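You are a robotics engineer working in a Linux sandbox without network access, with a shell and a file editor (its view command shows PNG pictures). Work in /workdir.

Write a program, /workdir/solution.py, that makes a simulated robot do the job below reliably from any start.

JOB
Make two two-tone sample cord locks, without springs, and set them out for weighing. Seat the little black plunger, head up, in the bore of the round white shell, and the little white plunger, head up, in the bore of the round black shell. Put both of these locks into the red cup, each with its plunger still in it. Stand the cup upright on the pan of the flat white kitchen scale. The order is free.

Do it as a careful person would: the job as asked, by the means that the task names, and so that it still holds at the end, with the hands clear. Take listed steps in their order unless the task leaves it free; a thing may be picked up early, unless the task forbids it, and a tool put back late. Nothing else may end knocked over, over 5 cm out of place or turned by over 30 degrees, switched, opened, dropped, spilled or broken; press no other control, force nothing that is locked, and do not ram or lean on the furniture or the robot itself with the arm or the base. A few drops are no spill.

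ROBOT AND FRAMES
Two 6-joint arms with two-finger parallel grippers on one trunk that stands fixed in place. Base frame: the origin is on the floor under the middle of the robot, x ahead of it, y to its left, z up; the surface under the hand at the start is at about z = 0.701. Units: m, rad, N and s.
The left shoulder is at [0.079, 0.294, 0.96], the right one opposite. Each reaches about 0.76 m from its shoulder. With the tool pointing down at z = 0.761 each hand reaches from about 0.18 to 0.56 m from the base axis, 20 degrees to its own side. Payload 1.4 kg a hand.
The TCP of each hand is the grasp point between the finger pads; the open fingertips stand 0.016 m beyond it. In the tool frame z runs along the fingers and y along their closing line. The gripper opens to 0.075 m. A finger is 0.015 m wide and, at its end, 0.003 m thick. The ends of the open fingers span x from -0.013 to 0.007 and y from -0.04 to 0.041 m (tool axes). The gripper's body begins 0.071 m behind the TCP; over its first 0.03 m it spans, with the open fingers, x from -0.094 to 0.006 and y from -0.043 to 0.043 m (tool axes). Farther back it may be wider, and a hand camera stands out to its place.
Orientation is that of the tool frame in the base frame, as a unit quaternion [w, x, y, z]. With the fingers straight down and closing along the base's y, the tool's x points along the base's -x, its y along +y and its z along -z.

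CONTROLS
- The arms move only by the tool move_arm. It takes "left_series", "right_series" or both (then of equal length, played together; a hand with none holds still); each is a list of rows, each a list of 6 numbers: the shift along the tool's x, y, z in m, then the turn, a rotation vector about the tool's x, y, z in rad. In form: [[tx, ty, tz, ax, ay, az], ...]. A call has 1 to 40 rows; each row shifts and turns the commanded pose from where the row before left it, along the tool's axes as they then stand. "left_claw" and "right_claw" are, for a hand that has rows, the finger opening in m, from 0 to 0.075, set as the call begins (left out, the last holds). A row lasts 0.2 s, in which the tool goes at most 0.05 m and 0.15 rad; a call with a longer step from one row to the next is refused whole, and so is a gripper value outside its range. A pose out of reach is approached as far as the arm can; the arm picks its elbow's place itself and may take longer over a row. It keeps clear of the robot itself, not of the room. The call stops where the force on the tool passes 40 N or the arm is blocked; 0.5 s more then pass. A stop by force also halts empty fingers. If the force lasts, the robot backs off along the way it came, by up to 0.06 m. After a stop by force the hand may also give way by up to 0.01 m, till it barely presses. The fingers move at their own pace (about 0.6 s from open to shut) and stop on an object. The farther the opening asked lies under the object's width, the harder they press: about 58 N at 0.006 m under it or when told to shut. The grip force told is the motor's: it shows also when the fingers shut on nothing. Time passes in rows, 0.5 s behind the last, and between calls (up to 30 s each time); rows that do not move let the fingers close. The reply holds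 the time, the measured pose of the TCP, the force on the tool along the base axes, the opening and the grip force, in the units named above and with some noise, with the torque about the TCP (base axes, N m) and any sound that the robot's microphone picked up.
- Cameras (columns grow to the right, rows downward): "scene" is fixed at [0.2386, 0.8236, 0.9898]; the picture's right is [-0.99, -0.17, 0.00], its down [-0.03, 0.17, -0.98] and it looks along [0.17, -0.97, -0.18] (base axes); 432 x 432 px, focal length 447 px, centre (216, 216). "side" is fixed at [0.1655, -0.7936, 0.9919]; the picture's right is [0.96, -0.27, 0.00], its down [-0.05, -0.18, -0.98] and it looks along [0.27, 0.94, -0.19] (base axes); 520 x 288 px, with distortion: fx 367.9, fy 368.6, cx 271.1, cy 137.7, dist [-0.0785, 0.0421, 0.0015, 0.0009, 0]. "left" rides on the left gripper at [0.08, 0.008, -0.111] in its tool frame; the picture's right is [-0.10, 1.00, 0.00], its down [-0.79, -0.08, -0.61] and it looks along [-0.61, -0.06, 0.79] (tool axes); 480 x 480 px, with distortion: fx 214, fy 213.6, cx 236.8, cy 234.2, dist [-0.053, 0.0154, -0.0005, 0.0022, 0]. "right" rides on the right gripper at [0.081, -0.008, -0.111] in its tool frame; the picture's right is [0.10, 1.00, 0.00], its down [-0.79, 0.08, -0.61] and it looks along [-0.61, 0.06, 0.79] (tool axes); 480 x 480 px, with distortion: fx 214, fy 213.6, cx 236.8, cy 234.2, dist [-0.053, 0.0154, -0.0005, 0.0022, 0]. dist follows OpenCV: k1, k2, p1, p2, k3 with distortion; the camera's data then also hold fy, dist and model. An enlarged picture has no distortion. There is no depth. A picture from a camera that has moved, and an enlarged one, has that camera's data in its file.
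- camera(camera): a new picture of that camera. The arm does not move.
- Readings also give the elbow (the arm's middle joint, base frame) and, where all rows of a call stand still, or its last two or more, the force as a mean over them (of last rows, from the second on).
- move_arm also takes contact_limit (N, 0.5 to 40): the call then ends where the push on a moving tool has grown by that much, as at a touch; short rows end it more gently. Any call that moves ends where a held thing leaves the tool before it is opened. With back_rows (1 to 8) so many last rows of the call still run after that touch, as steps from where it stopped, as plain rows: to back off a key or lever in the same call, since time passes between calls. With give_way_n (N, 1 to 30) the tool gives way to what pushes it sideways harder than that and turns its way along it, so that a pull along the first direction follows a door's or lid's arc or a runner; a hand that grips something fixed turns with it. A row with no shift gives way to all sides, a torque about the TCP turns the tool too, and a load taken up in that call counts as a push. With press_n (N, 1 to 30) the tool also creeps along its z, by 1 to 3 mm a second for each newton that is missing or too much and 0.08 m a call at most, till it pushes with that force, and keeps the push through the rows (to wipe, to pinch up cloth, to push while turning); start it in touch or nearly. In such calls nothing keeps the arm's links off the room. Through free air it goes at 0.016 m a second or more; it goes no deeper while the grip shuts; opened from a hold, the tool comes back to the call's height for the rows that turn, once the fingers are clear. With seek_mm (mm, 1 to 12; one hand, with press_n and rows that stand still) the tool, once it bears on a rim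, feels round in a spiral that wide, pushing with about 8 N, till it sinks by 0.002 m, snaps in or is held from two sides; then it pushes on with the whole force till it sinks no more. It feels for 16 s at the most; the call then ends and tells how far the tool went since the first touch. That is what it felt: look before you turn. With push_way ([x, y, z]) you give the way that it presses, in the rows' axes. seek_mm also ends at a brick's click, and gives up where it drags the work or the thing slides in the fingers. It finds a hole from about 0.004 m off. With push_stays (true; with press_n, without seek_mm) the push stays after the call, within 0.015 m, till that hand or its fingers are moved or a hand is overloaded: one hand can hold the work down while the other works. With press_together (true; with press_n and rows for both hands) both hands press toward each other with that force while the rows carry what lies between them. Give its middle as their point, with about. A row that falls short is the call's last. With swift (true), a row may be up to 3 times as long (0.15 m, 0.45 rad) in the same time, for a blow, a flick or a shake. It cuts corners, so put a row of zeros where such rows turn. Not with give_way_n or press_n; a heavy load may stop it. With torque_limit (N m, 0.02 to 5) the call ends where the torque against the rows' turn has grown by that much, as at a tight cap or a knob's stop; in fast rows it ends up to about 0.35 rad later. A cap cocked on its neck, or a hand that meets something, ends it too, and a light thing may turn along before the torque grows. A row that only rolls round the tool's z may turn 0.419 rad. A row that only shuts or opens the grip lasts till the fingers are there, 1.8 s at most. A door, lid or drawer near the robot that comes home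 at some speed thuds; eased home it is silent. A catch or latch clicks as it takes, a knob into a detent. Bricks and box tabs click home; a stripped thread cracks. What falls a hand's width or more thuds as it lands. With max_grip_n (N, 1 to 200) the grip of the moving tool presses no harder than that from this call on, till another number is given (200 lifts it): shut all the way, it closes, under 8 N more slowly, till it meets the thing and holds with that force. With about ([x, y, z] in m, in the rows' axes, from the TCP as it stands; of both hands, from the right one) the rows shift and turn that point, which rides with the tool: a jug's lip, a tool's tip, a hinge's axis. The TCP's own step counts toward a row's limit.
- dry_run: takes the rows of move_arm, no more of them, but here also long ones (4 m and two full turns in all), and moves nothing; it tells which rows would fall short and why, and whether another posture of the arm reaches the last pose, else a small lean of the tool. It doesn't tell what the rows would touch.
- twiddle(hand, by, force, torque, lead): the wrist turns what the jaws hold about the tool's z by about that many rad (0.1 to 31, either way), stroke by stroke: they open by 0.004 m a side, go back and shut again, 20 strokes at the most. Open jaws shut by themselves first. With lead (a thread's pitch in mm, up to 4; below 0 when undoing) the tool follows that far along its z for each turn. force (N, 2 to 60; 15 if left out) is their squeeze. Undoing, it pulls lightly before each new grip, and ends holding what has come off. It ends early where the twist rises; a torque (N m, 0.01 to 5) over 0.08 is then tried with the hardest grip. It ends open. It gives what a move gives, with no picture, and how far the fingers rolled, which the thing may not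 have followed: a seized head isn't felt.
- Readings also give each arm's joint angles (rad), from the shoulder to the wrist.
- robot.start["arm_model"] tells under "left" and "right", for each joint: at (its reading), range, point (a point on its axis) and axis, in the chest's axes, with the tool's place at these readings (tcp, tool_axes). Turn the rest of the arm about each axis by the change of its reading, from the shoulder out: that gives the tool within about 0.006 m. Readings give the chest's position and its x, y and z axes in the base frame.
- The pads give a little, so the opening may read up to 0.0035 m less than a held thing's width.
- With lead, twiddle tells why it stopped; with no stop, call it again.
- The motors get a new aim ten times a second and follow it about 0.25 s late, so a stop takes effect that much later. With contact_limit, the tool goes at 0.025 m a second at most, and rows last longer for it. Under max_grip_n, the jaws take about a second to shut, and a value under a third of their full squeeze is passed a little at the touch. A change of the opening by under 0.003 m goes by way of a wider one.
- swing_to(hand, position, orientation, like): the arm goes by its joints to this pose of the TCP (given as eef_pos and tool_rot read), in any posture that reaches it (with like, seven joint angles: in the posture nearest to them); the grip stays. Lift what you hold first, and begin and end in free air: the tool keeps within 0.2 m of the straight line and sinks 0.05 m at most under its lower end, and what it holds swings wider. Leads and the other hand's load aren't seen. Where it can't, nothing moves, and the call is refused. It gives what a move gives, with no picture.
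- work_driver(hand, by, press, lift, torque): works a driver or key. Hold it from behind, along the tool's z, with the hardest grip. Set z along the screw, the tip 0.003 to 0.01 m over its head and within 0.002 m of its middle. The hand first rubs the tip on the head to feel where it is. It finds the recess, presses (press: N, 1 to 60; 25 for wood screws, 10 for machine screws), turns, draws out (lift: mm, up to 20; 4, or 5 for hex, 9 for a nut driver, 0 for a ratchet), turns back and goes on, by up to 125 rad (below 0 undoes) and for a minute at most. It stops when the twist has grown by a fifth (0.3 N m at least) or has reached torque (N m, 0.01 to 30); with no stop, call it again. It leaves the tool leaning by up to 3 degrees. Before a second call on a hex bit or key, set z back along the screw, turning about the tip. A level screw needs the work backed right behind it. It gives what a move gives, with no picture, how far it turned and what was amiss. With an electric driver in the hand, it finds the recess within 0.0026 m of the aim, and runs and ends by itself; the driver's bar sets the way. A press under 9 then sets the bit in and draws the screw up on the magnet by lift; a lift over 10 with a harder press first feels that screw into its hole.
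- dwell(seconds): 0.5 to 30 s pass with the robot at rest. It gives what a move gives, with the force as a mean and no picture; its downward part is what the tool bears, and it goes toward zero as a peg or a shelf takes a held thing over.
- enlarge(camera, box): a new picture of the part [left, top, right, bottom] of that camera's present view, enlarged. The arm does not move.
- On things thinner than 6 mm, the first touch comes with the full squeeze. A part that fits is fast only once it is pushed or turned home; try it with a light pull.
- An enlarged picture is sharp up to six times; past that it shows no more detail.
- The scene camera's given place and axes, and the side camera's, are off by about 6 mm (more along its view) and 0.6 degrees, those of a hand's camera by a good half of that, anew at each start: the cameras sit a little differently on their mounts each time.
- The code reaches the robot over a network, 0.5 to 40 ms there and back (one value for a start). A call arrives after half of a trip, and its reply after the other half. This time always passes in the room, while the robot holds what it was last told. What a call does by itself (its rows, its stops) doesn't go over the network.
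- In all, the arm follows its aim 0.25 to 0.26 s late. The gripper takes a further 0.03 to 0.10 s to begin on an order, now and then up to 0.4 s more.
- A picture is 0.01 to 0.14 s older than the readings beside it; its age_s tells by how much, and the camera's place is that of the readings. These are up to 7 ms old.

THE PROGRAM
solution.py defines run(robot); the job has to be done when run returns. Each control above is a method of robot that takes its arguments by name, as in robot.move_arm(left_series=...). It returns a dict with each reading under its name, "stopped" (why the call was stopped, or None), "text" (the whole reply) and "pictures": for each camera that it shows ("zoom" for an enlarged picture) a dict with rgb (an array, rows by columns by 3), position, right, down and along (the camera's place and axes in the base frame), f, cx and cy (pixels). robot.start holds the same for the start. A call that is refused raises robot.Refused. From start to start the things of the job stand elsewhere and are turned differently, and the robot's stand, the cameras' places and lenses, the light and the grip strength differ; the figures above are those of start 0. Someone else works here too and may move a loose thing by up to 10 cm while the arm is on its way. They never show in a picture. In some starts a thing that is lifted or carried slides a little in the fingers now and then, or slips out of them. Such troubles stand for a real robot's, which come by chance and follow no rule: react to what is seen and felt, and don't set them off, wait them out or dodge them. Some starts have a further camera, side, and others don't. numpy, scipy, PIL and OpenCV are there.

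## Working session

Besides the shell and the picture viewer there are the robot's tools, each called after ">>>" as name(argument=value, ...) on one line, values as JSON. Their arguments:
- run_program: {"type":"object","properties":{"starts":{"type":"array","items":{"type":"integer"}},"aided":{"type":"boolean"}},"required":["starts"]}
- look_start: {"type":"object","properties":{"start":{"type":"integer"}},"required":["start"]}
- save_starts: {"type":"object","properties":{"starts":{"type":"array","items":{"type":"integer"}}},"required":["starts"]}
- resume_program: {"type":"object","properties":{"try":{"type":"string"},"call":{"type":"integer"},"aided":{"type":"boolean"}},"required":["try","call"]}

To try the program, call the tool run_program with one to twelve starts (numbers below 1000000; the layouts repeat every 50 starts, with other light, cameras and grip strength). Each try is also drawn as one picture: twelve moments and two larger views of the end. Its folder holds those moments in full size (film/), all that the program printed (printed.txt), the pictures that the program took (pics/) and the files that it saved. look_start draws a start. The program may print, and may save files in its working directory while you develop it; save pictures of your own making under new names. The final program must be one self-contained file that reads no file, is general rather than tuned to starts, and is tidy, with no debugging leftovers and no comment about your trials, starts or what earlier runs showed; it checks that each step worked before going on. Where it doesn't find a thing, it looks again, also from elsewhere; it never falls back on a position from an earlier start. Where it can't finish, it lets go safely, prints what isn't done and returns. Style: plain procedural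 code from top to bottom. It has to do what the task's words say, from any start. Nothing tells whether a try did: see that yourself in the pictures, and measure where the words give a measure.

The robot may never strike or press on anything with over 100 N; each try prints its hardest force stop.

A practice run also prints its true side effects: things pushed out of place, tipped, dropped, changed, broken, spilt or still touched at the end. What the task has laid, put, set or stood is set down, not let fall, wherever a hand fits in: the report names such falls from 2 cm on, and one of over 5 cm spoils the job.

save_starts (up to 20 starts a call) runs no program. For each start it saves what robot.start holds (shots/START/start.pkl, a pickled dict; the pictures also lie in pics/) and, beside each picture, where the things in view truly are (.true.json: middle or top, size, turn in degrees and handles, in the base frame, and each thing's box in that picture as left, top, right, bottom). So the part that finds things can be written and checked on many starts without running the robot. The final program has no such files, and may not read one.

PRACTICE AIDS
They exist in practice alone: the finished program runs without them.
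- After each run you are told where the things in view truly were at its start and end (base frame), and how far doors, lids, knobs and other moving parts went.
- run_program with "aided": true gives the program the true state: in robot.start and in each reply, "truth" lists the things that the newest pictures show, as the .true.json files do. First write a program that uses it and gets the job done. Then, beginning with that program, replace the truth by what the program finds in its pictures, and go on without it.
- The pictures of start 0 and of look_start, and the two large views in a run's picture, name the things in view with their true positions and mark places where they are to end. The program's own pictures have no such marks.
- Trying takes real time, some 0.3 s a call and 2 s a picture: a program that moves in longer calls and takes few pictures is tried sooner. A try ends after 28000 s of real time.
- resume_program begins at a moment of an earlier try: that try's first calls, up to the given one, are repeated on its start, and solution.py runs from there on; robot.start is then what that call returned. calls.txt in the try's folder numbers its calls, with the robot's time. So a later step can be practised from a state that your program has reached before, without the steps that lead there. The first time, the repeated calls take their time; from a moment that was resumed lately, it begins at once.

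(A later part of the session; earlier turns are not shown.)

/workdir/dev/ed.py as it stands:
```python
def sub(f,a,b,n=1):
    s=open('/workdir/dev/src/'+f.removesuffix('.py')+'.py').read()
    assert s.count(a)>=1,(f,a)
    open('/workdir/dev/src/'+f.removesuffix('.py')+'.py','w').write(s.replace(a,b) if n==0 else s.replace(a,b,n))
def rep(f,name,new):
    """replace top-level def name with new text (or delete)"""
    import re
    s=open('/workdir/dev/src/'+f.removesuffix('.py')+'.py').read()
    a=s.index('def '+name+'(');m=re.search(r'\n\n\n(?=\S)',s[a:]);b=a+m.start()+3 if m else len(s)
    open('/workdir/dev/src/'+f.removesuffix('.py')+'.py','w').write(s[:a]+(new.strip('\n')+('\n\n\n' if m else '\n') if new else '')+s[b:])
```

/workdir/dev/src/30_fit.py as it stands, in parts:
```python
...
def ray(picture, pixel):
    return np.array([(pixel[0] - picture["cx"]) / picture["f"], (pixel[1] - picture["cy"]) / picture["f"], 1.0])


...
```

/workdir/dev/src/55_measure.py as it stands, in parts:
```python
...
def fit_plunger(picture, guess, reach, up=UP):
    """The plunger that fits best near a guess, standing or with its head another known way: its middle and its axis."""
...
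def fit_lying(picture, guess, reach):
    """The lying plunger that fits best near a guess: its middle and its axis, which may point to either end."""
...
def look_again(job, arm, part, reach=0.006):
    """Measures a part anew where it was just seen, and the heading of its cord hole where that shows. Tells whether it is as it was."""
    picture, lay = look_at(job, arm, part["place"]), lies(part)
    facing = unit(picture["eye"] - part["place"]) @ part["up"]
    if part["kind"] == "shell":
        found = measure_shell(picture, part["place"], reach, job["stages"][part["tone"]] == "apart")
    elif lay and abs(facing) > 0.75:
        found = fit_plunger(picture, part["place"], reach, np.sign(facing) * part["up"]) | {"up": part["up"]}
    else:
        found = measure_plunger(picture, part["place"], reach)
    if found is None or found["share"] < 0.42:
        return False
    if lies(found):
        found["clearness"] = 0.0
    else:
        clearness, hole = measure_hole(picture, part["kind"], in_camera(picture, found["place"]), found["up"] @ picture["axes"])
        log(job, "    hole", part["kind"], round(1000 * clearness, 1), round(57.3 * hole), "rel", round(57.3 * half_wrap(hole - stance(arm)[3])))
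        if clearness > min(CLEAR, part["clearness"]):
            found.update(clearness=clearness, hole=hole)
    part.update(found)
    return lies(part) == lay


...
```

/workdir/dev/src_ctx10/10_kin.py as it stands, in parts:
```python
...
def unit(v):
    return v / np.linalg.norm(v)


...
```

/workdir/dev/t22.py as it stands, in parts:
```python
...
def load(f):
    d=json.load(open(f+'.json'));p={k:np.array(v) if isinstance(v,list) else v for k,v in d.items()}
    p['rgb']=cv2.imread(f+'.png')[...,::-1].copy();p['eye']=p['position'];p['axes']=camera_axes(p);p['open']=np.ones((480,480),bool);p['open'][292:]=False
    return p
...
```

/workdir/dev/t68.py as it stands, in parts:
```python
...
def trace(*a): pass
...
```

View /workdir/view/a.png

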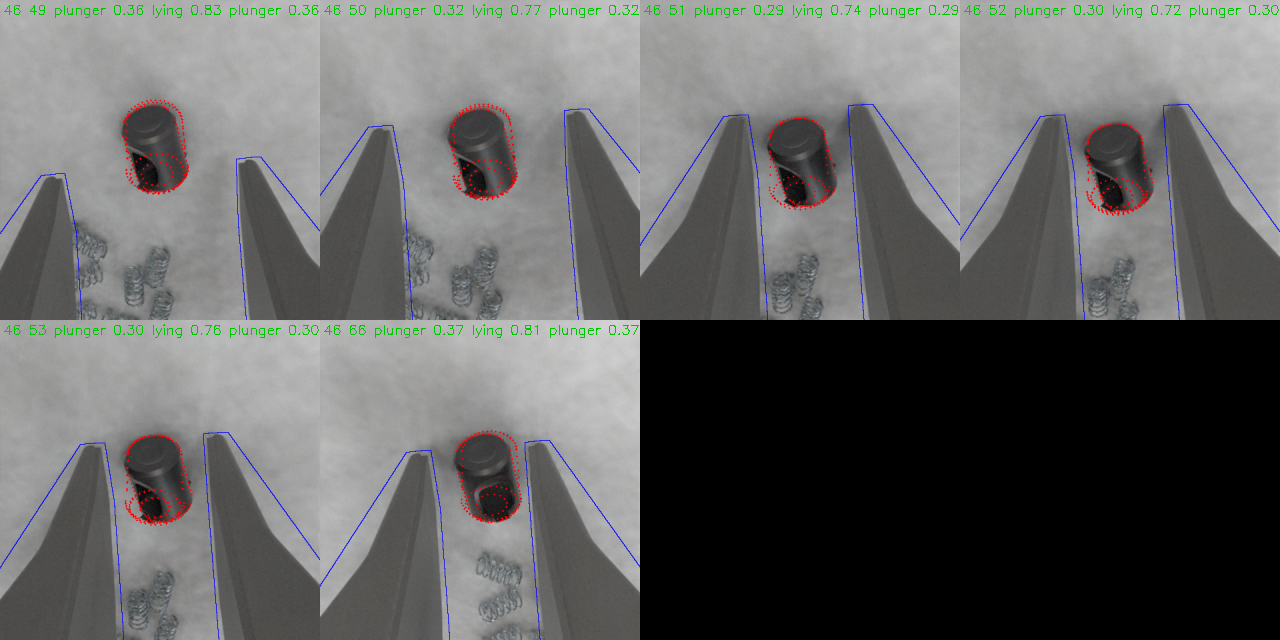

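```bash
cd /workdir; cat dev/lib.py | head -40; cat > dev/t70.py <<'E'
exec(open('/workdir/dev/lib.py').read())
import pickle
T=pickle.load(open('/workdir/runs/054_start46/trace.pkl','rb'))
for i in (47,48,49,50,51,52,53,60,61,62,63,64,65,66):
    p=T[i]['picture']
    mid=T[i]['at'].mean(axis=0)
    r=p['axes']@ray(p,mid); guess=p['eye']+r*(0.7055-p['eye'][2])/r[2]
    ly=fit_lying(p,guess,0.006)
    f=unit(p['eye']-ly['place'])@ly['up']
    a=fit_plunger(p,ly['place'],0.006,np.sign(f)*ly['up'])
    print(i,'facing %.2f'%f,'lying',(ly['place']*1000).round(1),'%.2f'%ly['share'],'head',(a['place']*1000).round(1),'%.2f'%a['share'],a['up'].round(2))
E
python3 dev/t70.py
```

```text
import pickle,glob,time,sys,os
for f in sorted(glob.glob('/workdir/dev/src/[1-8]*.py')): exec(open(f).read())
np.set_printoptions(linewidth=200,suppress=True,precision=2)
def draw(z,curves,w=100,k=2,hidden=None,gamma=1.0,at0=None):
    at,_=outline_in_picture(z,curves);c=(at.mean(0) if at0 is None else np.array(at0)).round().astype(int).clip(0,479)
    a=cv2.copyMakeBorder(z['rgb'][...,::-1],w,w,w,w,0)[c[1]:c[1]+2*w,c[0]:c[0]+2*w]
    a=(255*(a/255.)**gamma).astype(np.uint8)
    a=cv2.resize(a,None,fx=k,fy=k,interpolation=cv2.INTER_CUBIC)
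    if hidden is not None: at=at[~hidden(at)]
    for p in at[::2]: cv2.circle(a,tuple(np.round((p-c+w+0.5)*k-0.5).astype(int)),0,(0,0,255),-1)
    return a
def sheet(ims,cols,name='view/a.png'):
    ims=list(ims)
    while len(ims)%cols: ims.append(ims[0]*0)
    cv2.imwrite(name,np.vstack([np.hstack(ims[i:i+cols]) for i in range(0,len(ims),cols)]))
47 facing 0.66 lying [553.8 160.8 702. ] 0.08 head [557.5 165.4 698.1] 0.08 [-0.95  0.3   0.05]
48 facing 0.50 lying [423.9  47.8 700.1] 0.90 head [426.7  46.4 696.7] 0.60 [-0.95  0.33  0.01]
49 facing 0.65 lying [419.3  49.6 701.8] 0.69 head [424.3  47.  696.8] 0.62 [-0.95  0.32  0.03]
50 facing 0.69 lying [418.8  50.7 701.4] 0.64 head [423.9  48.  696.8] 0.61 [-0.95  0.32  0.03]
51 facing 0.70 lying [418.7  51.  701.6] 0.65 head [424.3  48.  696.7] 0.59 [-0.95  0.32  0.02]
52 facing 0.71 lying [421.4  49.1 700.2] 0.72 head [424.4  47.6 697.9] 0.60 [-0.95  0.32  0.02]
53 facing 0.69 lying [418.8  50.7 703.1] 0.63 head [424.6  47.6 697.9] 0.60 [-0.94  0.33  0.02]
60 facing -0.71 lying [539.  155.  713.5] 0.08 head [519.5 155.3 734. ] 0.08 [-0.87 -0.5  -0.03]
61 facing 0.51 lying [416.8  38.7 700.4] 0.94 head [419.4  36.6 696.7] 0.63 [-0.86  0.51  0.02]
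62 facing 0.65 lying [414.5  39.6 699.3] 0.86 head [417.1  37.6 696.7] 0.65 [-0.86  0.51  0.03]
63 facing 0.70 lying [413.8  39.8 699.4] 0.81 head [416.6  37.7 697. ] 0.64 [-0.86  0.52  0.02]
64 facing 0.71 lying [413.8  40.2 699.7] 0.81 head [416.7  38.  697.2] 0.66 [-0.86  0.51  0.02]
65 facing 0.71 lying [415.4  41.3 700.5] 0.80 head [418.2  39.2 698.1] 0.67 [-0.86  0.51  0.02]
66 facing 0.70 lying [416.   42.1 700.4] 0.81 head [418.7  40.1 698. ] 0.65 [-0.86  0.51  0.02]
```

```bash
cd /workdir; cat dev/src/30_fit.py dev/src/40_look.py
```

```text
# ---------------------------------------------------------------- fitting parts in enlarged pictures
# Places and directions in this section are in the camera's own frame.

BALL = 0.0095  # a shell is a ball of this radius,
BALL_BELOW, BALL_ABOVE = 0.0082, 0.0076  # cut off so far below and above its middle,
BORE = 0.0054  # with a bore of this radius
HOLE, HOLE_AT = 0.0033, 0.0011  # its cord hole's radius, and its height over the middle
PEG, PEG_HEIGHT = 0.00477, 0.0152  # a plunger's radius and height,
HEAD, SKIRT_AT, HEAD_AT = 0.00495, 0.0026, 0.0141  # its head's radius, and the heights of its two widest edges
BARREL, WAIST = 0.0125, 0.00465  # its length without the pin at its foot, and its mean radius
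FACE, DIMPLE, PIN = 0.0043, 0.0025, 0.00145  # the radii of its top face, of the dimple in that, and of the pin


def camera_axes(picture):
    axes = np.column_stack([picture["right"], picture["down"], picture["along"]])
    u, _, vt = np.linalg.svd(axes)
    return u @ vt


def pixels(picture, points):
    return points[..., :2] / points[..., 2:] * picture["f"] + [picture["cx"], picture["cy"]]


def ray(picture, pixel):
    return np.array([(pixel[0] - picture["cx"]) / picture["f"], (pixel[1] - picture["cy"]) / picture["f"], 1.0])


def edge_channels(picture):
    """Brightness and warmth of colour, scaled so that their edges count alike."""
    if "channels" not in picture:
        red, green, blue = np.moveaxis(picture["rgb"].astype(np.float32), -1, 0)
        grey = 0.3 * red + 0.5 * green + 0.2 * blue
        warmth = 3.0 * (0.5 * (red + green) - blue * np.median((red + green + 1) / (2 * blue + 1)))
        picture["channels"] = np.dstack([cv2.GaussianBlur(grey, (0, 0), 0.8), cv2.GaussianBlur(warmth, (0, 0), 1.3)])
    return picture["channels"]


def ring(middle, axis, radius, angles, toward):
    """Points and tangents of a circle; angle 0 lies on the side of the direction toward."""
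    first = unit(toward - axis * (toward @ axis))
    second = np.cross(axis, first)
    cos, sin = np.cos(angles)[:, None], np.sin(angles)[:, None]
    return middle + radius * (cos * first + sin * second), cos * second - sin * first


def shell_outline(middle, axis, bore=False):
    """The curves that a shell shows: its limb and, if asked, the edge of its bore."""
    view, distance = unit(middle), np.linalg.norm(middle)
    limb_middle = middle - view * BALL ** 2 / distance
    limb_radius = BALL * np.sqrt(1 - (BALL / distance) ** 2)
    circle = np.linspace(0, 2 * np.pi, 150, endpoint=False)
    curves = [ring(limb_middle, view, limb_radius, circle, np.array([0.0, 1.0, 0.0]))]
    if bore:
        curves.append(ring(middle + BALL_ABOVE * axis, axis, BORE, circle[::2], -view))
    return curves


def face_outline(top, axis):
    """The edge of a plunger's top face and that of its dimple."""
    circle = np.linspace(0, 2 * np.pi, 60, endpoint=False)
    return [ring(top, axis, FACE, circle, top), ring(top, axis, DIMPLE, circle[::2], top)]


def plunger_outline(middle, axis, face=False):
    """The curves that a plunger shows: the near edge of its skirt, its sides, the far edge of its head and, if asked, its face."""
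    foot = middle - PEG_HEIGHT / 2 * axis
    skirt_way = foot if foot @ axis > 0 else -foot
    limit = np.arccos(min(0.9, 1.3 * PEG / np.linalg.norm(np.cross(foot, axis))))
    curves = [ring(foot + SKIRT_AT * axis, axis, PEG, np.linspace(-limit, limit, 40), skirt_way),
              ring(foot + HEAD_AT * axis, axis, HEAD, np.linspace(limit, 2 * np.pi - limit, 44), skirt_way)]
    if face and foot @ axis < 0:
        curves += face_outline(foot + PEG_HEIGHT * axis, axis)
    heights = np.linspace(SKIRT_AT, HEAD_AT - 0.002, 12)[:, None]
    for flank in ring(foot, axis, PEG, np.array([-limit, limit]), -foot)[0]:
        curves.append((flank + heights * axis, np.tile(axis, (len(heights), 1))))
    return curves


def lying_outline(middle, axis):
    """The curves that a plunger's barrel shows from any side, whichever end its head is at: its two ends and its sides."""
    curves = [ring(end, axis, FACE, np.linspace(-1.2, 1.2, 40), end if end @ (middle - end) > 0 else -end)
              for end in (middle + BARREL / 2 * axis, middle - BARREL / 2 * axis)]
    for flank in ring(middle, axis, WAIST, np.array([-1.53, 1.53]), -middle)[0]:
        curves.append((flank + np.linspace(-0.0055, 0.0055, 24)[:, None] * axis, np.tile(axis, (24, 1))))
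    return curves


def leaned(axis, angles):
    """An axis turned by two small angles."""
    first = unit(np.cross(axis, [1.0, 0.0, 0.0]))
    return unit(axis + angles[0] * first + angles[1] * np.cross(axis, first))


def outline_in_picture(picture, curves):
    points, tangents = (np.vstack(part) for part in zip(*curves))
    at = pixels(picture, points)
    along = pixels(picture, points + 1e-4 * tangents) - at
    along /= np.linalg.norm(along, axis=1, keepdims=True) + 1e-12
    return at, along[:, ::-1] * [1, -1]


def edge_offsets(channels, at, normals, reach):
    """How far along each normal the nearest clear edge lies, and how strong it is."""
    steps = np.arange(-reach - 1, reach + 1.01, 0.5)
    profile = 0
    for slide in (-2.0, -1.0, 0.0, 1.0, 2.0):
        spots = (at + slide * normals[:, ::-1] * [1, -1])[:, None] + steps[:, None] * normals[:, None]
        spots = spots.astype(np.float32)
        profile = profile + cv2.remap(channels, spots[..., 0], spots[..., 1], cv2.INTER_CUBIC, borderMode=cv2.BORDER_REPLICATE) / 5
    slope = np.linalg.norm(profile[:, 2:] - profile[:, :-2], axis=2)
    slope *= ((profile[:, 1:-1, 0] + 5) / (profile[..., 0].mean(axis=1, keepdims=True) + 5)) ** 2.5  # dark things look shrunk
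    steps = steps[1:-1]
    peaks = (slope[:, 1:-1] >= slope[:, :-2]) & (slope[:, 1:-1] > slope[:, 2:])
    score = peaks * np.sqrt(slope[:, 1:-1]) * np.exp(-0.5 * (steps[1:-1] / (0.8 * reach)) ** 2)
    best, rows = score.argmax(axis=1) + 1, np.arange(len(at))
    before, top, after = slope[rows, best - 1], slope[rows, best], slope[rows, best + 1]
    offsets = steps[best] + 0.25 * np.clip((after - before) / np.maximum(2 * top - before - after, 1e-6), -1, 1)
    return offsets, np.where(score.max(axis=1) > 0, top, 0.0)


def in_sight(picture, at):
    """Which of these pixels lie in the picture and aren't hidden."""
    across, down = np.clip(np.round(at).astype(int), 0, 479).T
    return np.all((at > 3) & (at < 476), axis=1) & picture["open"][down, across]


def fit_outline(picture, outline, start, spread, reaches=(6, 4, 3, 2, 2)):
    """Moves an outline's parameters onto the edges. Returns them and how well it fits, from 0 to 1."""
    values, spread = np.array(start, float), np.array(spread, float)
    for reach in reaches:
        at, normals = outline_in_picture(picture, outline(values))
        offsets, strength = edge_offsets(edge_channels(picture), at, normals, reach)
        seen = in_sight(picture, at)
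        trust = seen * np.clip((strength - 1.0) / 4.0, 0, 1)
        slopes = np.column_stack([((outline_in_picture(picture, outline(values + step))[0] - at) * normals).sum(axis=1) / step.sum()
                                  for step in np.diag(spread * 1e-3)])
        change = np.zeros(len(values))
        for width in np.geomspace(reach, 0.25 * reach, 6):
            miss = offsets - slopes @ change
            weight = trust / (1 + (miss / width) ** 2) ** 2
            normal = slopes.T @ (weight[:, None] * slopes) + np.diag(0.5 / spread ** 2)
            change = np.linalg.solve(normal, slopes.T @ (weight * offsets) + 0.5 * (start - values) / spread ** 2)
        values = values + change
    share = (trust * (np.abs(miss) < 0.8)).sum() / max(seen.sum(), 0.3 * len(seen))
    return values, (share + agreement(picture, outline(values))) / 2


def edge_field(dx, dy, seen, clear, blur):
    """Edges as doubled directions; those that are stronger than clear count little more for it."""
    scale = seen / ((dx ** 2 + dy ** 2).sum(axis=2) + clear ** 2)
    return [cv2.GaussianBlur(np.float32(part.sum(axis=2) * scale), (0, 0), blur) for part in (dx ** 2 - dy ** 2, 2 * dx * dy)]


def doubled(normals):
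    return normals[..., 0] ** 2 - normals[..., 1] ** 2, 2 * normals[..., 0] * normals[..., 1]


def picture_field(picture):
    if "field" not in picture:
        dy, dx = np.gradient(cv2.GaussianBlur(edge_channels(picture), (0, 0), 1.2), axis=(0, 1))
        picture["field"] = np.dstack(edge_field(dx, dy, picture["open"], 2.0, 1.3))
    return picture["field"]


def agreement(picture, curves):
    """How well the picture's edges run along an outline, from 0 to 1."""
    at, normals = outline_in_picture(picture, curves)
    seen = in_sight(picture, at)
    across, down = np.round(at[seen]).astype(int).T
    return (picture_field(picture)[down, across] * np.column_stack(doubled(normals[seen]))).sum() / max(seen.sum(), 0.3 * len(seen))


def best_shifts(picture, curves, reach, count):
    """The shifts in the picture, up to reach, at which an outline lies best on edges."""
    at, normals = outline_in_picture(picture, curves)
    field = picture_field(picture)
    total = np.zeros((2 * reach + 1, 2 * reach + 1), np.float32)
    for (u, v), (nx, ny) in list(zip(np.round(at).astype(int), normals))[::2]:
        left, top = max(u - reach, 0), max(v - reach, 0)
        patch = field[top:max(v + reach + 1, 0), left:max(u + reach + 1, 0)] @ np.float32([nx * nx - ny * ny, 2 * nx * ny])
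        total[top - v + reach:, left - u + reach:][:patch.shape[0], :patch.shape[1]] += patch
    shifts = []
    for _ in range(count):
        v, u = np.unravel_index(total.argmax(), total.shape)
        shifts.append(np.array([u - reach, v - reach], float))
        total[max(v - 6, 0):v + 7, max(u - 6, 0):u + 7] = -np.inf
    return shifts


def find_outline(picture, shape, guess, reach, sizes=(1.0, 0.955, 1.045, 0.91, 1.09)):
    """Finds a shape, a function of its place, within reach (m) of a guess. Returns the place and the share that fits."""
    best = (guess, 0.0)
    spread = [0.01, 0.01, 0.01 if len(sizes) > 1 else 0.0001]
    for size in sizes:
        place = guess * size
        for shift in best_shifts(picture, shape(place), int(reach * picture["f"] / place[2]), 2):
            start = ray(picture, pixels(picture, place) + shift) * place[2]
            best = max(best, fit_outline(picture, shape, start, spread), key=lambda found: found[1])
        if best[1] > 0.75:
            break
    return best


# ---------------------------------------------------------------- looking with a hand's camera

FINGER = np.array([[0.006, 0.0, TIP], [0.006, 0.003, TIP], [-0.006, 0.0, TIP], [-0.006, 0.003, TIP],
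                   [0.007, 0.0, -0.01], [0.007, 0.007, -0.01], [-0.027, 0.0, -0.01], [-0.027, 0.007, -0.01],
                   [0.007, 0.0, -0.044], [0.007, 0.02, -0.044], [-0.07, 0.0, -0.044], [-0.07, 0.02, -0.044]])


def mount_camera(arm, picture):
    """Notes the lens of the hand's camera and how it sits on the tool."""
    place, axes = pose(arm)
    arm["lens"] = picture
    arm["eye"] = axes.T @ (picture["position"] - place)
    arm["eye_axes"] = axes.T @ camera_axes(picture)


def camera_pose(arm, q=None):
    place, axes, _ = forward(arm, arm["q"] if q is None else q)
    return place + axes @ arm["eye"], axes @ arm["eye_axes"]


def tool_to_camera(arm, points):
    return (points - arm["eye"]) @ arm["eye_axes"]


def lens_matrix(picture):
    return np.array([[picture["f"], 0, picture["cx"]], [0, picture.get("fy", picture["f"]), picture["cy"]], [0, 0, 1]])


def lens_pixels(picture, points):
    """Where points in the camera's frame show in a whole picture."""
    flat = np.asarray(points, float).reshape(-1, 1, 3)
    return cv2.projectPoints(flat, np.zeros(3), np.zeros(3), lens_matrix(picture), picture.get("dist"))[0][:, 0]


def enlarged(job, arm, box):
    picture = order(job, "enlarge", camera=arm["hand"], box=box)["pictures"]["zoom"]
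    picture["q"], (picture["eye"], picture["axes"]) = arm["q"], camera_pose(arm)
    picture["open"] = ~finger_cover(arm, picture)
    return picture


def close_up(job, arm, point, size=80):
    """An enlarged picture round a point in the camera's frame."""
    left, top = np.clip(np.round(lens_pixels(arm["lens"], point)[0] - size / 2), 0, 480 - size)
    return enlarged(job, arm, [int(left), int(top), int(left) + size, int(top) + size])


def wide_view(job, arm):
    picture = hide_held(arm, enlarged(job, arm, [0, 0, 480, 480]))
    picture["open"][295:] = False  # the gripper's body
    picture["open"] = ndimage.binary_erosion(picture["open"], iterations=3 if arm["measured"] else 9)
    return picture


def in_camera(picture, place):
    return (place - picture["eye"]) @ picture["axes"]


def in_room(picture, point):
    return picture["eye"] + picture["axes"] @ point


def hull_mask(picture, at, margin=4):
    mask = np.zeros(picture["rgb"].shape[:2], np.uint8)
    cv2.fillConvexPoly(mask, cv2.convexHull(np.round(at).astype(np.int32)), 1)
    return cv2.dilate(mask, np.ones((2 * margin + 1,) * 2, np.uint8)) > 0


def hide_held(arm, picture):
    """Marks what lies behind a held part as hidden."""
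    if arm["held"] and arm["held"]["name"] in PARTS:
        shape = plunger_outline if arm["held"]["name"][0] == "plunger" else shell_outline
        curves = shape(tool_to_camera(arm, arm["held"]["middle"]), arm["held"]["axis"] @ arm["eye_axes"])
        picture["open"] &= ~hull_mask(picture, outline_in_picture(picture, curves)[0])
    return picture


def finger_cover(arm, picture):
    """The pixels that lie behind the fingers."""
    corners = FINGER + [0, arm["opening"] / 2, 0]
    return np.any([hull_mask(picture, pixels(picture, tool_to_camera(arm, corners * [1, side, 1]))) for side in (-1, 1)], axis=0)


def find_fingertips(arm, picture):
    """How far the fingertips' front corners are from where they should be, in the camera's frame, or None."""
    expected = tool_to_camera(arm, np.array([[0.006, side * (arm["opening"] / 2 + 0.0016), TIP] for side in (-1, 1)]))
    across = unit(np.diff(pixels(picture, expected), axis=0)[0])
    down = np.array([-across[1], across[0]])
    grey = cv2.GaussianBlur(picture["rgb"].astype(np.float32).mean(axis=2), (0, 0), 0.8)
    rays = []
    for corner in pixels(picture, expected):
        rows, columns = np.mgrid[:grey.shape[0], :grey.shape[1]]
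        along = (columns - corner[0]) * down[0] + (rows - corner[1]) * down[1]
        aside = (columns - corner[0]) * across[0] + (rows - corner[1]) * across[1]
        window = (np.abs(aside) < 85) & (along > -90) & (along < 130)
        dark, bright = np.percentile(grey[window], [5, 70])
        labels, count = ndimage.label(window & (grey < (dark + bright) / 2))
        if count == 0 or bright < 1.8 * dark:
            return None
        finger = labels == 1 + np.argmax(ndimage.sum(along > 110, labels, np.arange(1, count + 1)))
        end = np.sort(along[finger])[min(25, finger.sum() - 1)]
        stub = finger & (along > end + 4) & (along < end + 14)
        if abs(end) > 80 or not 180 < stub.sum() < 420:
            return None
        rays.append(ray(picture, corner + end * down + aside[stub].mean() * across))
    scale = np.linalg.norm(expected[1] - expected[0]) / np.linalg.norm(rays[1] - rays[0])
    middle = (rays[0] + rays[1]) / 2 * scale
    return middle - expected.mean(axis=0)
```

```bash
cd /workdir; cp -r dev/src dev/src_ctx11; python3 - <<'E'
exec(open('dev/ed.py').read())
sub('55_measure','abs(facing) > 0.75','abs(facing) > 0.6')
E
dev/mk.sh dev/none.py; python3 dev/chk.py; cat dev/chk.py; cat dev/src/50_scene.py
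```

```text
unused: ['time', 'run']
import dis,builtins,sys,types
src=open(sys.argv[1] if len(sys.argv)>1 else '/workdir/solution.py').read();g={};code=compile(src,'solution','exec');exec(code,g);used=set()
def walk(c):
    for i in dis.get_instructions(c):
        if i.opname in('LOAD_GLOBAL','LOAD_NAME'):
            used.add(i.argval)
            if i.argval not in g and not hasattr(builtins,i.argval): print('UNDEFINED',i.argval,c.co_name)
    for k in c.co_consts:
        if isinstance(k,types.CodeType): walk(k)
walk(code);print('unused:',[n for n in g if n not in used and not n.startswith('__')])


# ---------------------------------------------------------------- finding things in wide pictures

CELL = 0.002
CORNER = np.array([0.1, -0.5])
GRID = CORNER + CELL * np.stack(np.mgrid[:400, :500], axis=-1)


def top_view(picture, height):
    """A wide picture's colours (as logarithms) on a level plane, and which cells it shows."""
    local = in_camera(picture, np.dstack([GRID, np.full(GRID.shape[:2], TABLE + height)]))
    local[..., 2] = np.maximum(local[..., 2], 1e-3)
    across, down = np.moveaxis(pixels(picture, local).astype(np.float32), -1, 0)
    rgb = cv2.GaussianBlur(picture["rgb"].astype(np.float32), (0, 0), 0.5)
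    colour = cv2.remap(rgb, across, down, cv2.INTER_LINEAR, borderMode=cv2.BORDER_REPLICATE)
    seen = cv2.remap(picture["open"].astype(np.uint8), across, down, cv2.INTER_NEAREST) > 0
    return cv2.GaussianBlur(np.log(colour + 4), (0, 0), 0.6), seen


def shades(colour):
    """Brightness, warmth and redness."""
    red, green, blue = np.moveaxis(colour, -1, 0)
    return (red + green + blue) / 3, (red + green) / 2 - blue, red - green


def disc(radius):
    size = 2 * int(round(radius / CELL)) + 1
    return cv2.getStructuringElement(cv2.MORPH_ELLIPSE, (size, size))


def mean_within(values, radius):
    return cv2.filter2D(values.astype(np.float32), -1, disc(radius) / np.float32(disc(radius).sum()))


def greyish(colour, seen):
    """The cells that are light and grey, as the mat is."""
    light, warmth, redness = shades(colour)
    grey = seen & (np.abs(warmth) < 0.35) & (np.abs(redness) < 0.25)
    return grey & (light > np.percentile(light[grey], 90) - 0.8) if grey.any() else grey


def bare_mat(picture):
    """The cells that show the bare mat. The floor beside the table is grey too, but browner and grainier."""
    colour, seen = top_view(picture, 0.0)
    light, _, redness = shades(colour)
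    grey = greyish(colour, seen)
    if not grey.any():
        return grey
    tint = np.median(redness[grey & (light >= np.percentile(light[grey], 80))])
    smooth = np.hypot(*np.gradient(cv2.GaussianBlur(light, (0, 0), 0.8))) < 0.035
    grain = cv2.medianBlur(np.uint8(1000 * np.minimum(np.abs(light - cv2.GaussianBlur(light, (0, 0), 2)), 0.2)), 11) / 1000
    return ndimage.binary_opening(grey & smooth & (grain < 0.016) & (np.abs(cv2.medianBlur(redness, 5) - tint) < 0.045), iterations=2)


def small_blobs(picture, tone, height=0.008):
    """Small black or white things on grey ground, as (clearness, place), the clearest first."""
    colour, seen = top_view(picture, height)
    light, warmth, redness = shades(colour)
    grey = ndimage.binary_erosion(greyish(colour, seen))
    if not grey.any():
        return []
    if tone == "black":
        usable = ndimage.binary_erosion(seen & (np.abs(warmth) < 0.45) & (np.abs(redness) < 0.3))
        level = -cv2.GaussianBlur(light, (0, 0), 0.8) / 0.55
    else:
        plain = seen & (np.abs(warmth - np.median(warmth[grey])) < 0.25) & (np.abs(redness - np.median(redness[grey])) < 0.2)
        usable = ndimage.binary_erosion(plain, iterations=2) & (cv2.morphologyEx(np.uint8(grey), cv2.MORPH_CLOSE, disc(0.01)) > 0)
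        weight = usable * np.exp(light)
        level = cv2.GaussianBlur(warmth * weight, (0, 0), 1.2) / (cv2.GaussianBlur(weight, (0, 0), 1.2) + 1e-6) / 0.02
    peaks = usable & (level == cv2.dilate(np.where(usable, level, -np.inf).astype(np.float32), disc(0.004)))
    angles = np.linspace(0, 2 * np.pi, 24, endpoint=False)
    around = np.round(11 * np.column_stack([np.cos(angles), np.sin(angles)])).astype(int)
    blobs = []
    for cell in np.argwhere(peaks[12:-12, 12:-12]) + 12:
        spots = tuple((cell + around).T)
        ground = level[spots][grey[spots] & usable[spots]]
        rise = level[tuple(cell)] - np.percentile(ground, 85) if len(ground) >= 8 else 0.0
        if rise > 1:
            near = np.s_[cell[0] - 10:cell[0] + 11, cell[1] - 10:cell[1] + 11]
            labels, _ = ndimage.label((level[near] > level[tuple(cell)] - 0.5 * rise) & usable[near])
            blob = labels == labels[10, 10]
            if 5 < blob.sum() < 170:
                blobs.append((min(rise, 3) * (len(ground) / seen[spots].sum()) ** 1.3, np.r_[GRID[near][blob].mean(axis=0), TABLE + height]))
    blobs.sort(key=lambda blob: -blob[0])
    return [blob for index, blob in enumerate(blobs) if all(np.linalg.norm(blob[1] - other[1]) > 0.012 for other in blobs[:index])]


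def best_cell(score):
    cell = np.unravel_index(score.argmax(), score.shape)
    return float(score[cell]), GRID[cell]


def spot_bowl(picture):
    """How clearly the steel bowl's rim shows, and its middle."""
    colour, seen = top_view(picture, BOWL_HEIGHT)
    _, warmth, redness = shades(colour)
    likely = (mean_within(seen & (redness < -0.4), 0.09) < 0.01) & (mean_within(seen & (warmth > 0.4), 0.07) > 0.05)
    offsets = CELL * np.stack(np.mgrid[-60:61, -60:61], axis=-1)
    distance = np.linalg.norm(offsets, axis=2) + 1e-9
    field, found = edge_field(*np.gradient(colour, axis=(0, 1)), seen, 0.04, 1.0), []
    for radius in BOWL * np.arange(0.88, 1.1, 0.025):
        rim = np.exp(-0.5 * ((distance - radius) / CELL) ** 2)
        kernels = [np.float32(part * rim / rim.sum()) for part in doubled(offsets / distance[..., None])]
        score = sum(cv2.filter2D(part, -1, kernel, borderType=cv2.BORDER_CONSTANT) for part, kernel in zip(field, kernels))
        found.append(best_cell(score * likely) + (radius,))
    return max(found, key=lambda match: match[0])


def spot_box(picture):
    """Places on which the blue box stands."""
    inside = True
    for height in (0.0, BOX_HEIGHT):
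        colour, seen = top_view(picture, height)
        _, warmth, redness = shades(colour)
        blue = cv2.morphologyEx(np.uint8(seen & (redness < -0.5) & (warmth < -0.3)), cv2.MORPH_OPEN, disc(0.004)) > 0
        labels, count = ndimage.label(ndimage.binary_dilation(blue, iterations=15))
        hull = np.zeros(blue.shape, np.uint8)
        if count:
            largest = 1 + np.argmax(ndimage.sum(blue, labels, np.arange(1, count + 1)))
            cv2.fillConvexPoly(hull, cv2.convexHull(np.int32(np.argwhere(blue & (labels == largest))[:, ::-1])), 1)
        inside = inside & (hull > 0)
    return GRID[::5, ::5][inside[::5, ::5]]


def spot_cups(picture):
    """The middles of red things of the cup's size that stand on the mat, the likeliest first."""
    colour, seen = top_view(picture, CUP_HEIGHT)
    _, warmth, redness = shades(colour)
    red = ndimage.binary_fill_holes(seen & (redness > 0.45) & (redness > 0.9 * warmth))
    grey = greyish(colour, seen)
    labels, count = ndimage.label(red)
    depth = ndimage.distance_transform_edt(red) * CELL
    cups = []
    for label in range(1, count + 1):
        blob = labels == label
        radius, middle = best_cell(depth * blob)
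        if 0.5 * CUP < radius < 1.3 * CUP and blob.sum() * CELL ** 2 < 9 * CUP ** 2:
            around = ndimage.binary_dilation(blob, iterations=10) & ~blob & seen
            cups.append((grey[around].mean() - abs(radius / CUP - 1), np.r_[middle, TABLE + CUP_HEIGHT]))
    return sorted((cup for cup in cups if cup[0] > 0), key=lambda cup: -cup[0])


def rectangle(length, width, count):
    """Points and normals along the straight sides of a rectangle round the origin."""
    points, normals = [], []
    for normal in np.array([[1, 0], [0, 1], [-1, 0], [0, -1]]):
        side = normal[::-1] * np.linspace(-0.42, 0.42, count)[:, None] + normal / 2
        points.append(side * [length, width])
        normals.append(np.tile(normal, (count, 1)))
    return np.vstack(points), np.vstack(normals)


def spot_scale(picture):
    """How clearly the scale shows, its middle, and the heading from its display to its pan.

    Each black spot is tried as the tare button, with the scale's edges and its grey display round it."""
    colour, seen = top_view(picture, SCALE_HEIGHT)
    field, light = edge_field(*np.gradient(colour, axis=(0, 1)), seen, 0.04, 1.5), shades(colour)[0]
    body, display = rectangle(SCALE_LENGTH, SCALE_WIDTH, 24), rectangle(0.024, 0.06, 10)
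    points = np.vstack([body[0] - BUTTON, display[0] - [0, BUTTON[1]]])
    normals = np.vstack([body[1], display[1]])
    frames = np.array([display[0] + gap * display[1] - [0, BUTTON[1]] for gap in (-0.005, 0.006)])
    sizes = np.array([[along, across] for along in (0.92, 0.96, 1.0, 1.04, 1.08) for across in (0.94, 1.0, 1.06)])
    best = (0.0, None, 0.0)
    for _, button in small_blobs(picture, "black", SCALE_HEIGHT)[:12]:
        for yaw in np.arange(-np.pi, np.pi, 0.035):
            flat = turn([0, 0, yaw])[:2, :2]
            at = lambda values, spots: ndimage.map_coordinates(values, np.moveaxis((button[:2] + spots @ flat.T - CORNER) / CELL, -1, 0), order=0)
            inside, outside = at(light, frames)
            if np.mean((outside - inside > 0.08) & (outside - inside < 0.8)) > 0.5:
                edges = sum(at(part, points * sizes[:, None]) * weights for part, weights in zip(field, doubled(normals @ flat.T)))
                best = max(best, (edges.mean(axis=1).max(), button - np.r_[flat @ BUTTON, 0], yaw), key=lambda match: match[0])
    return best
```

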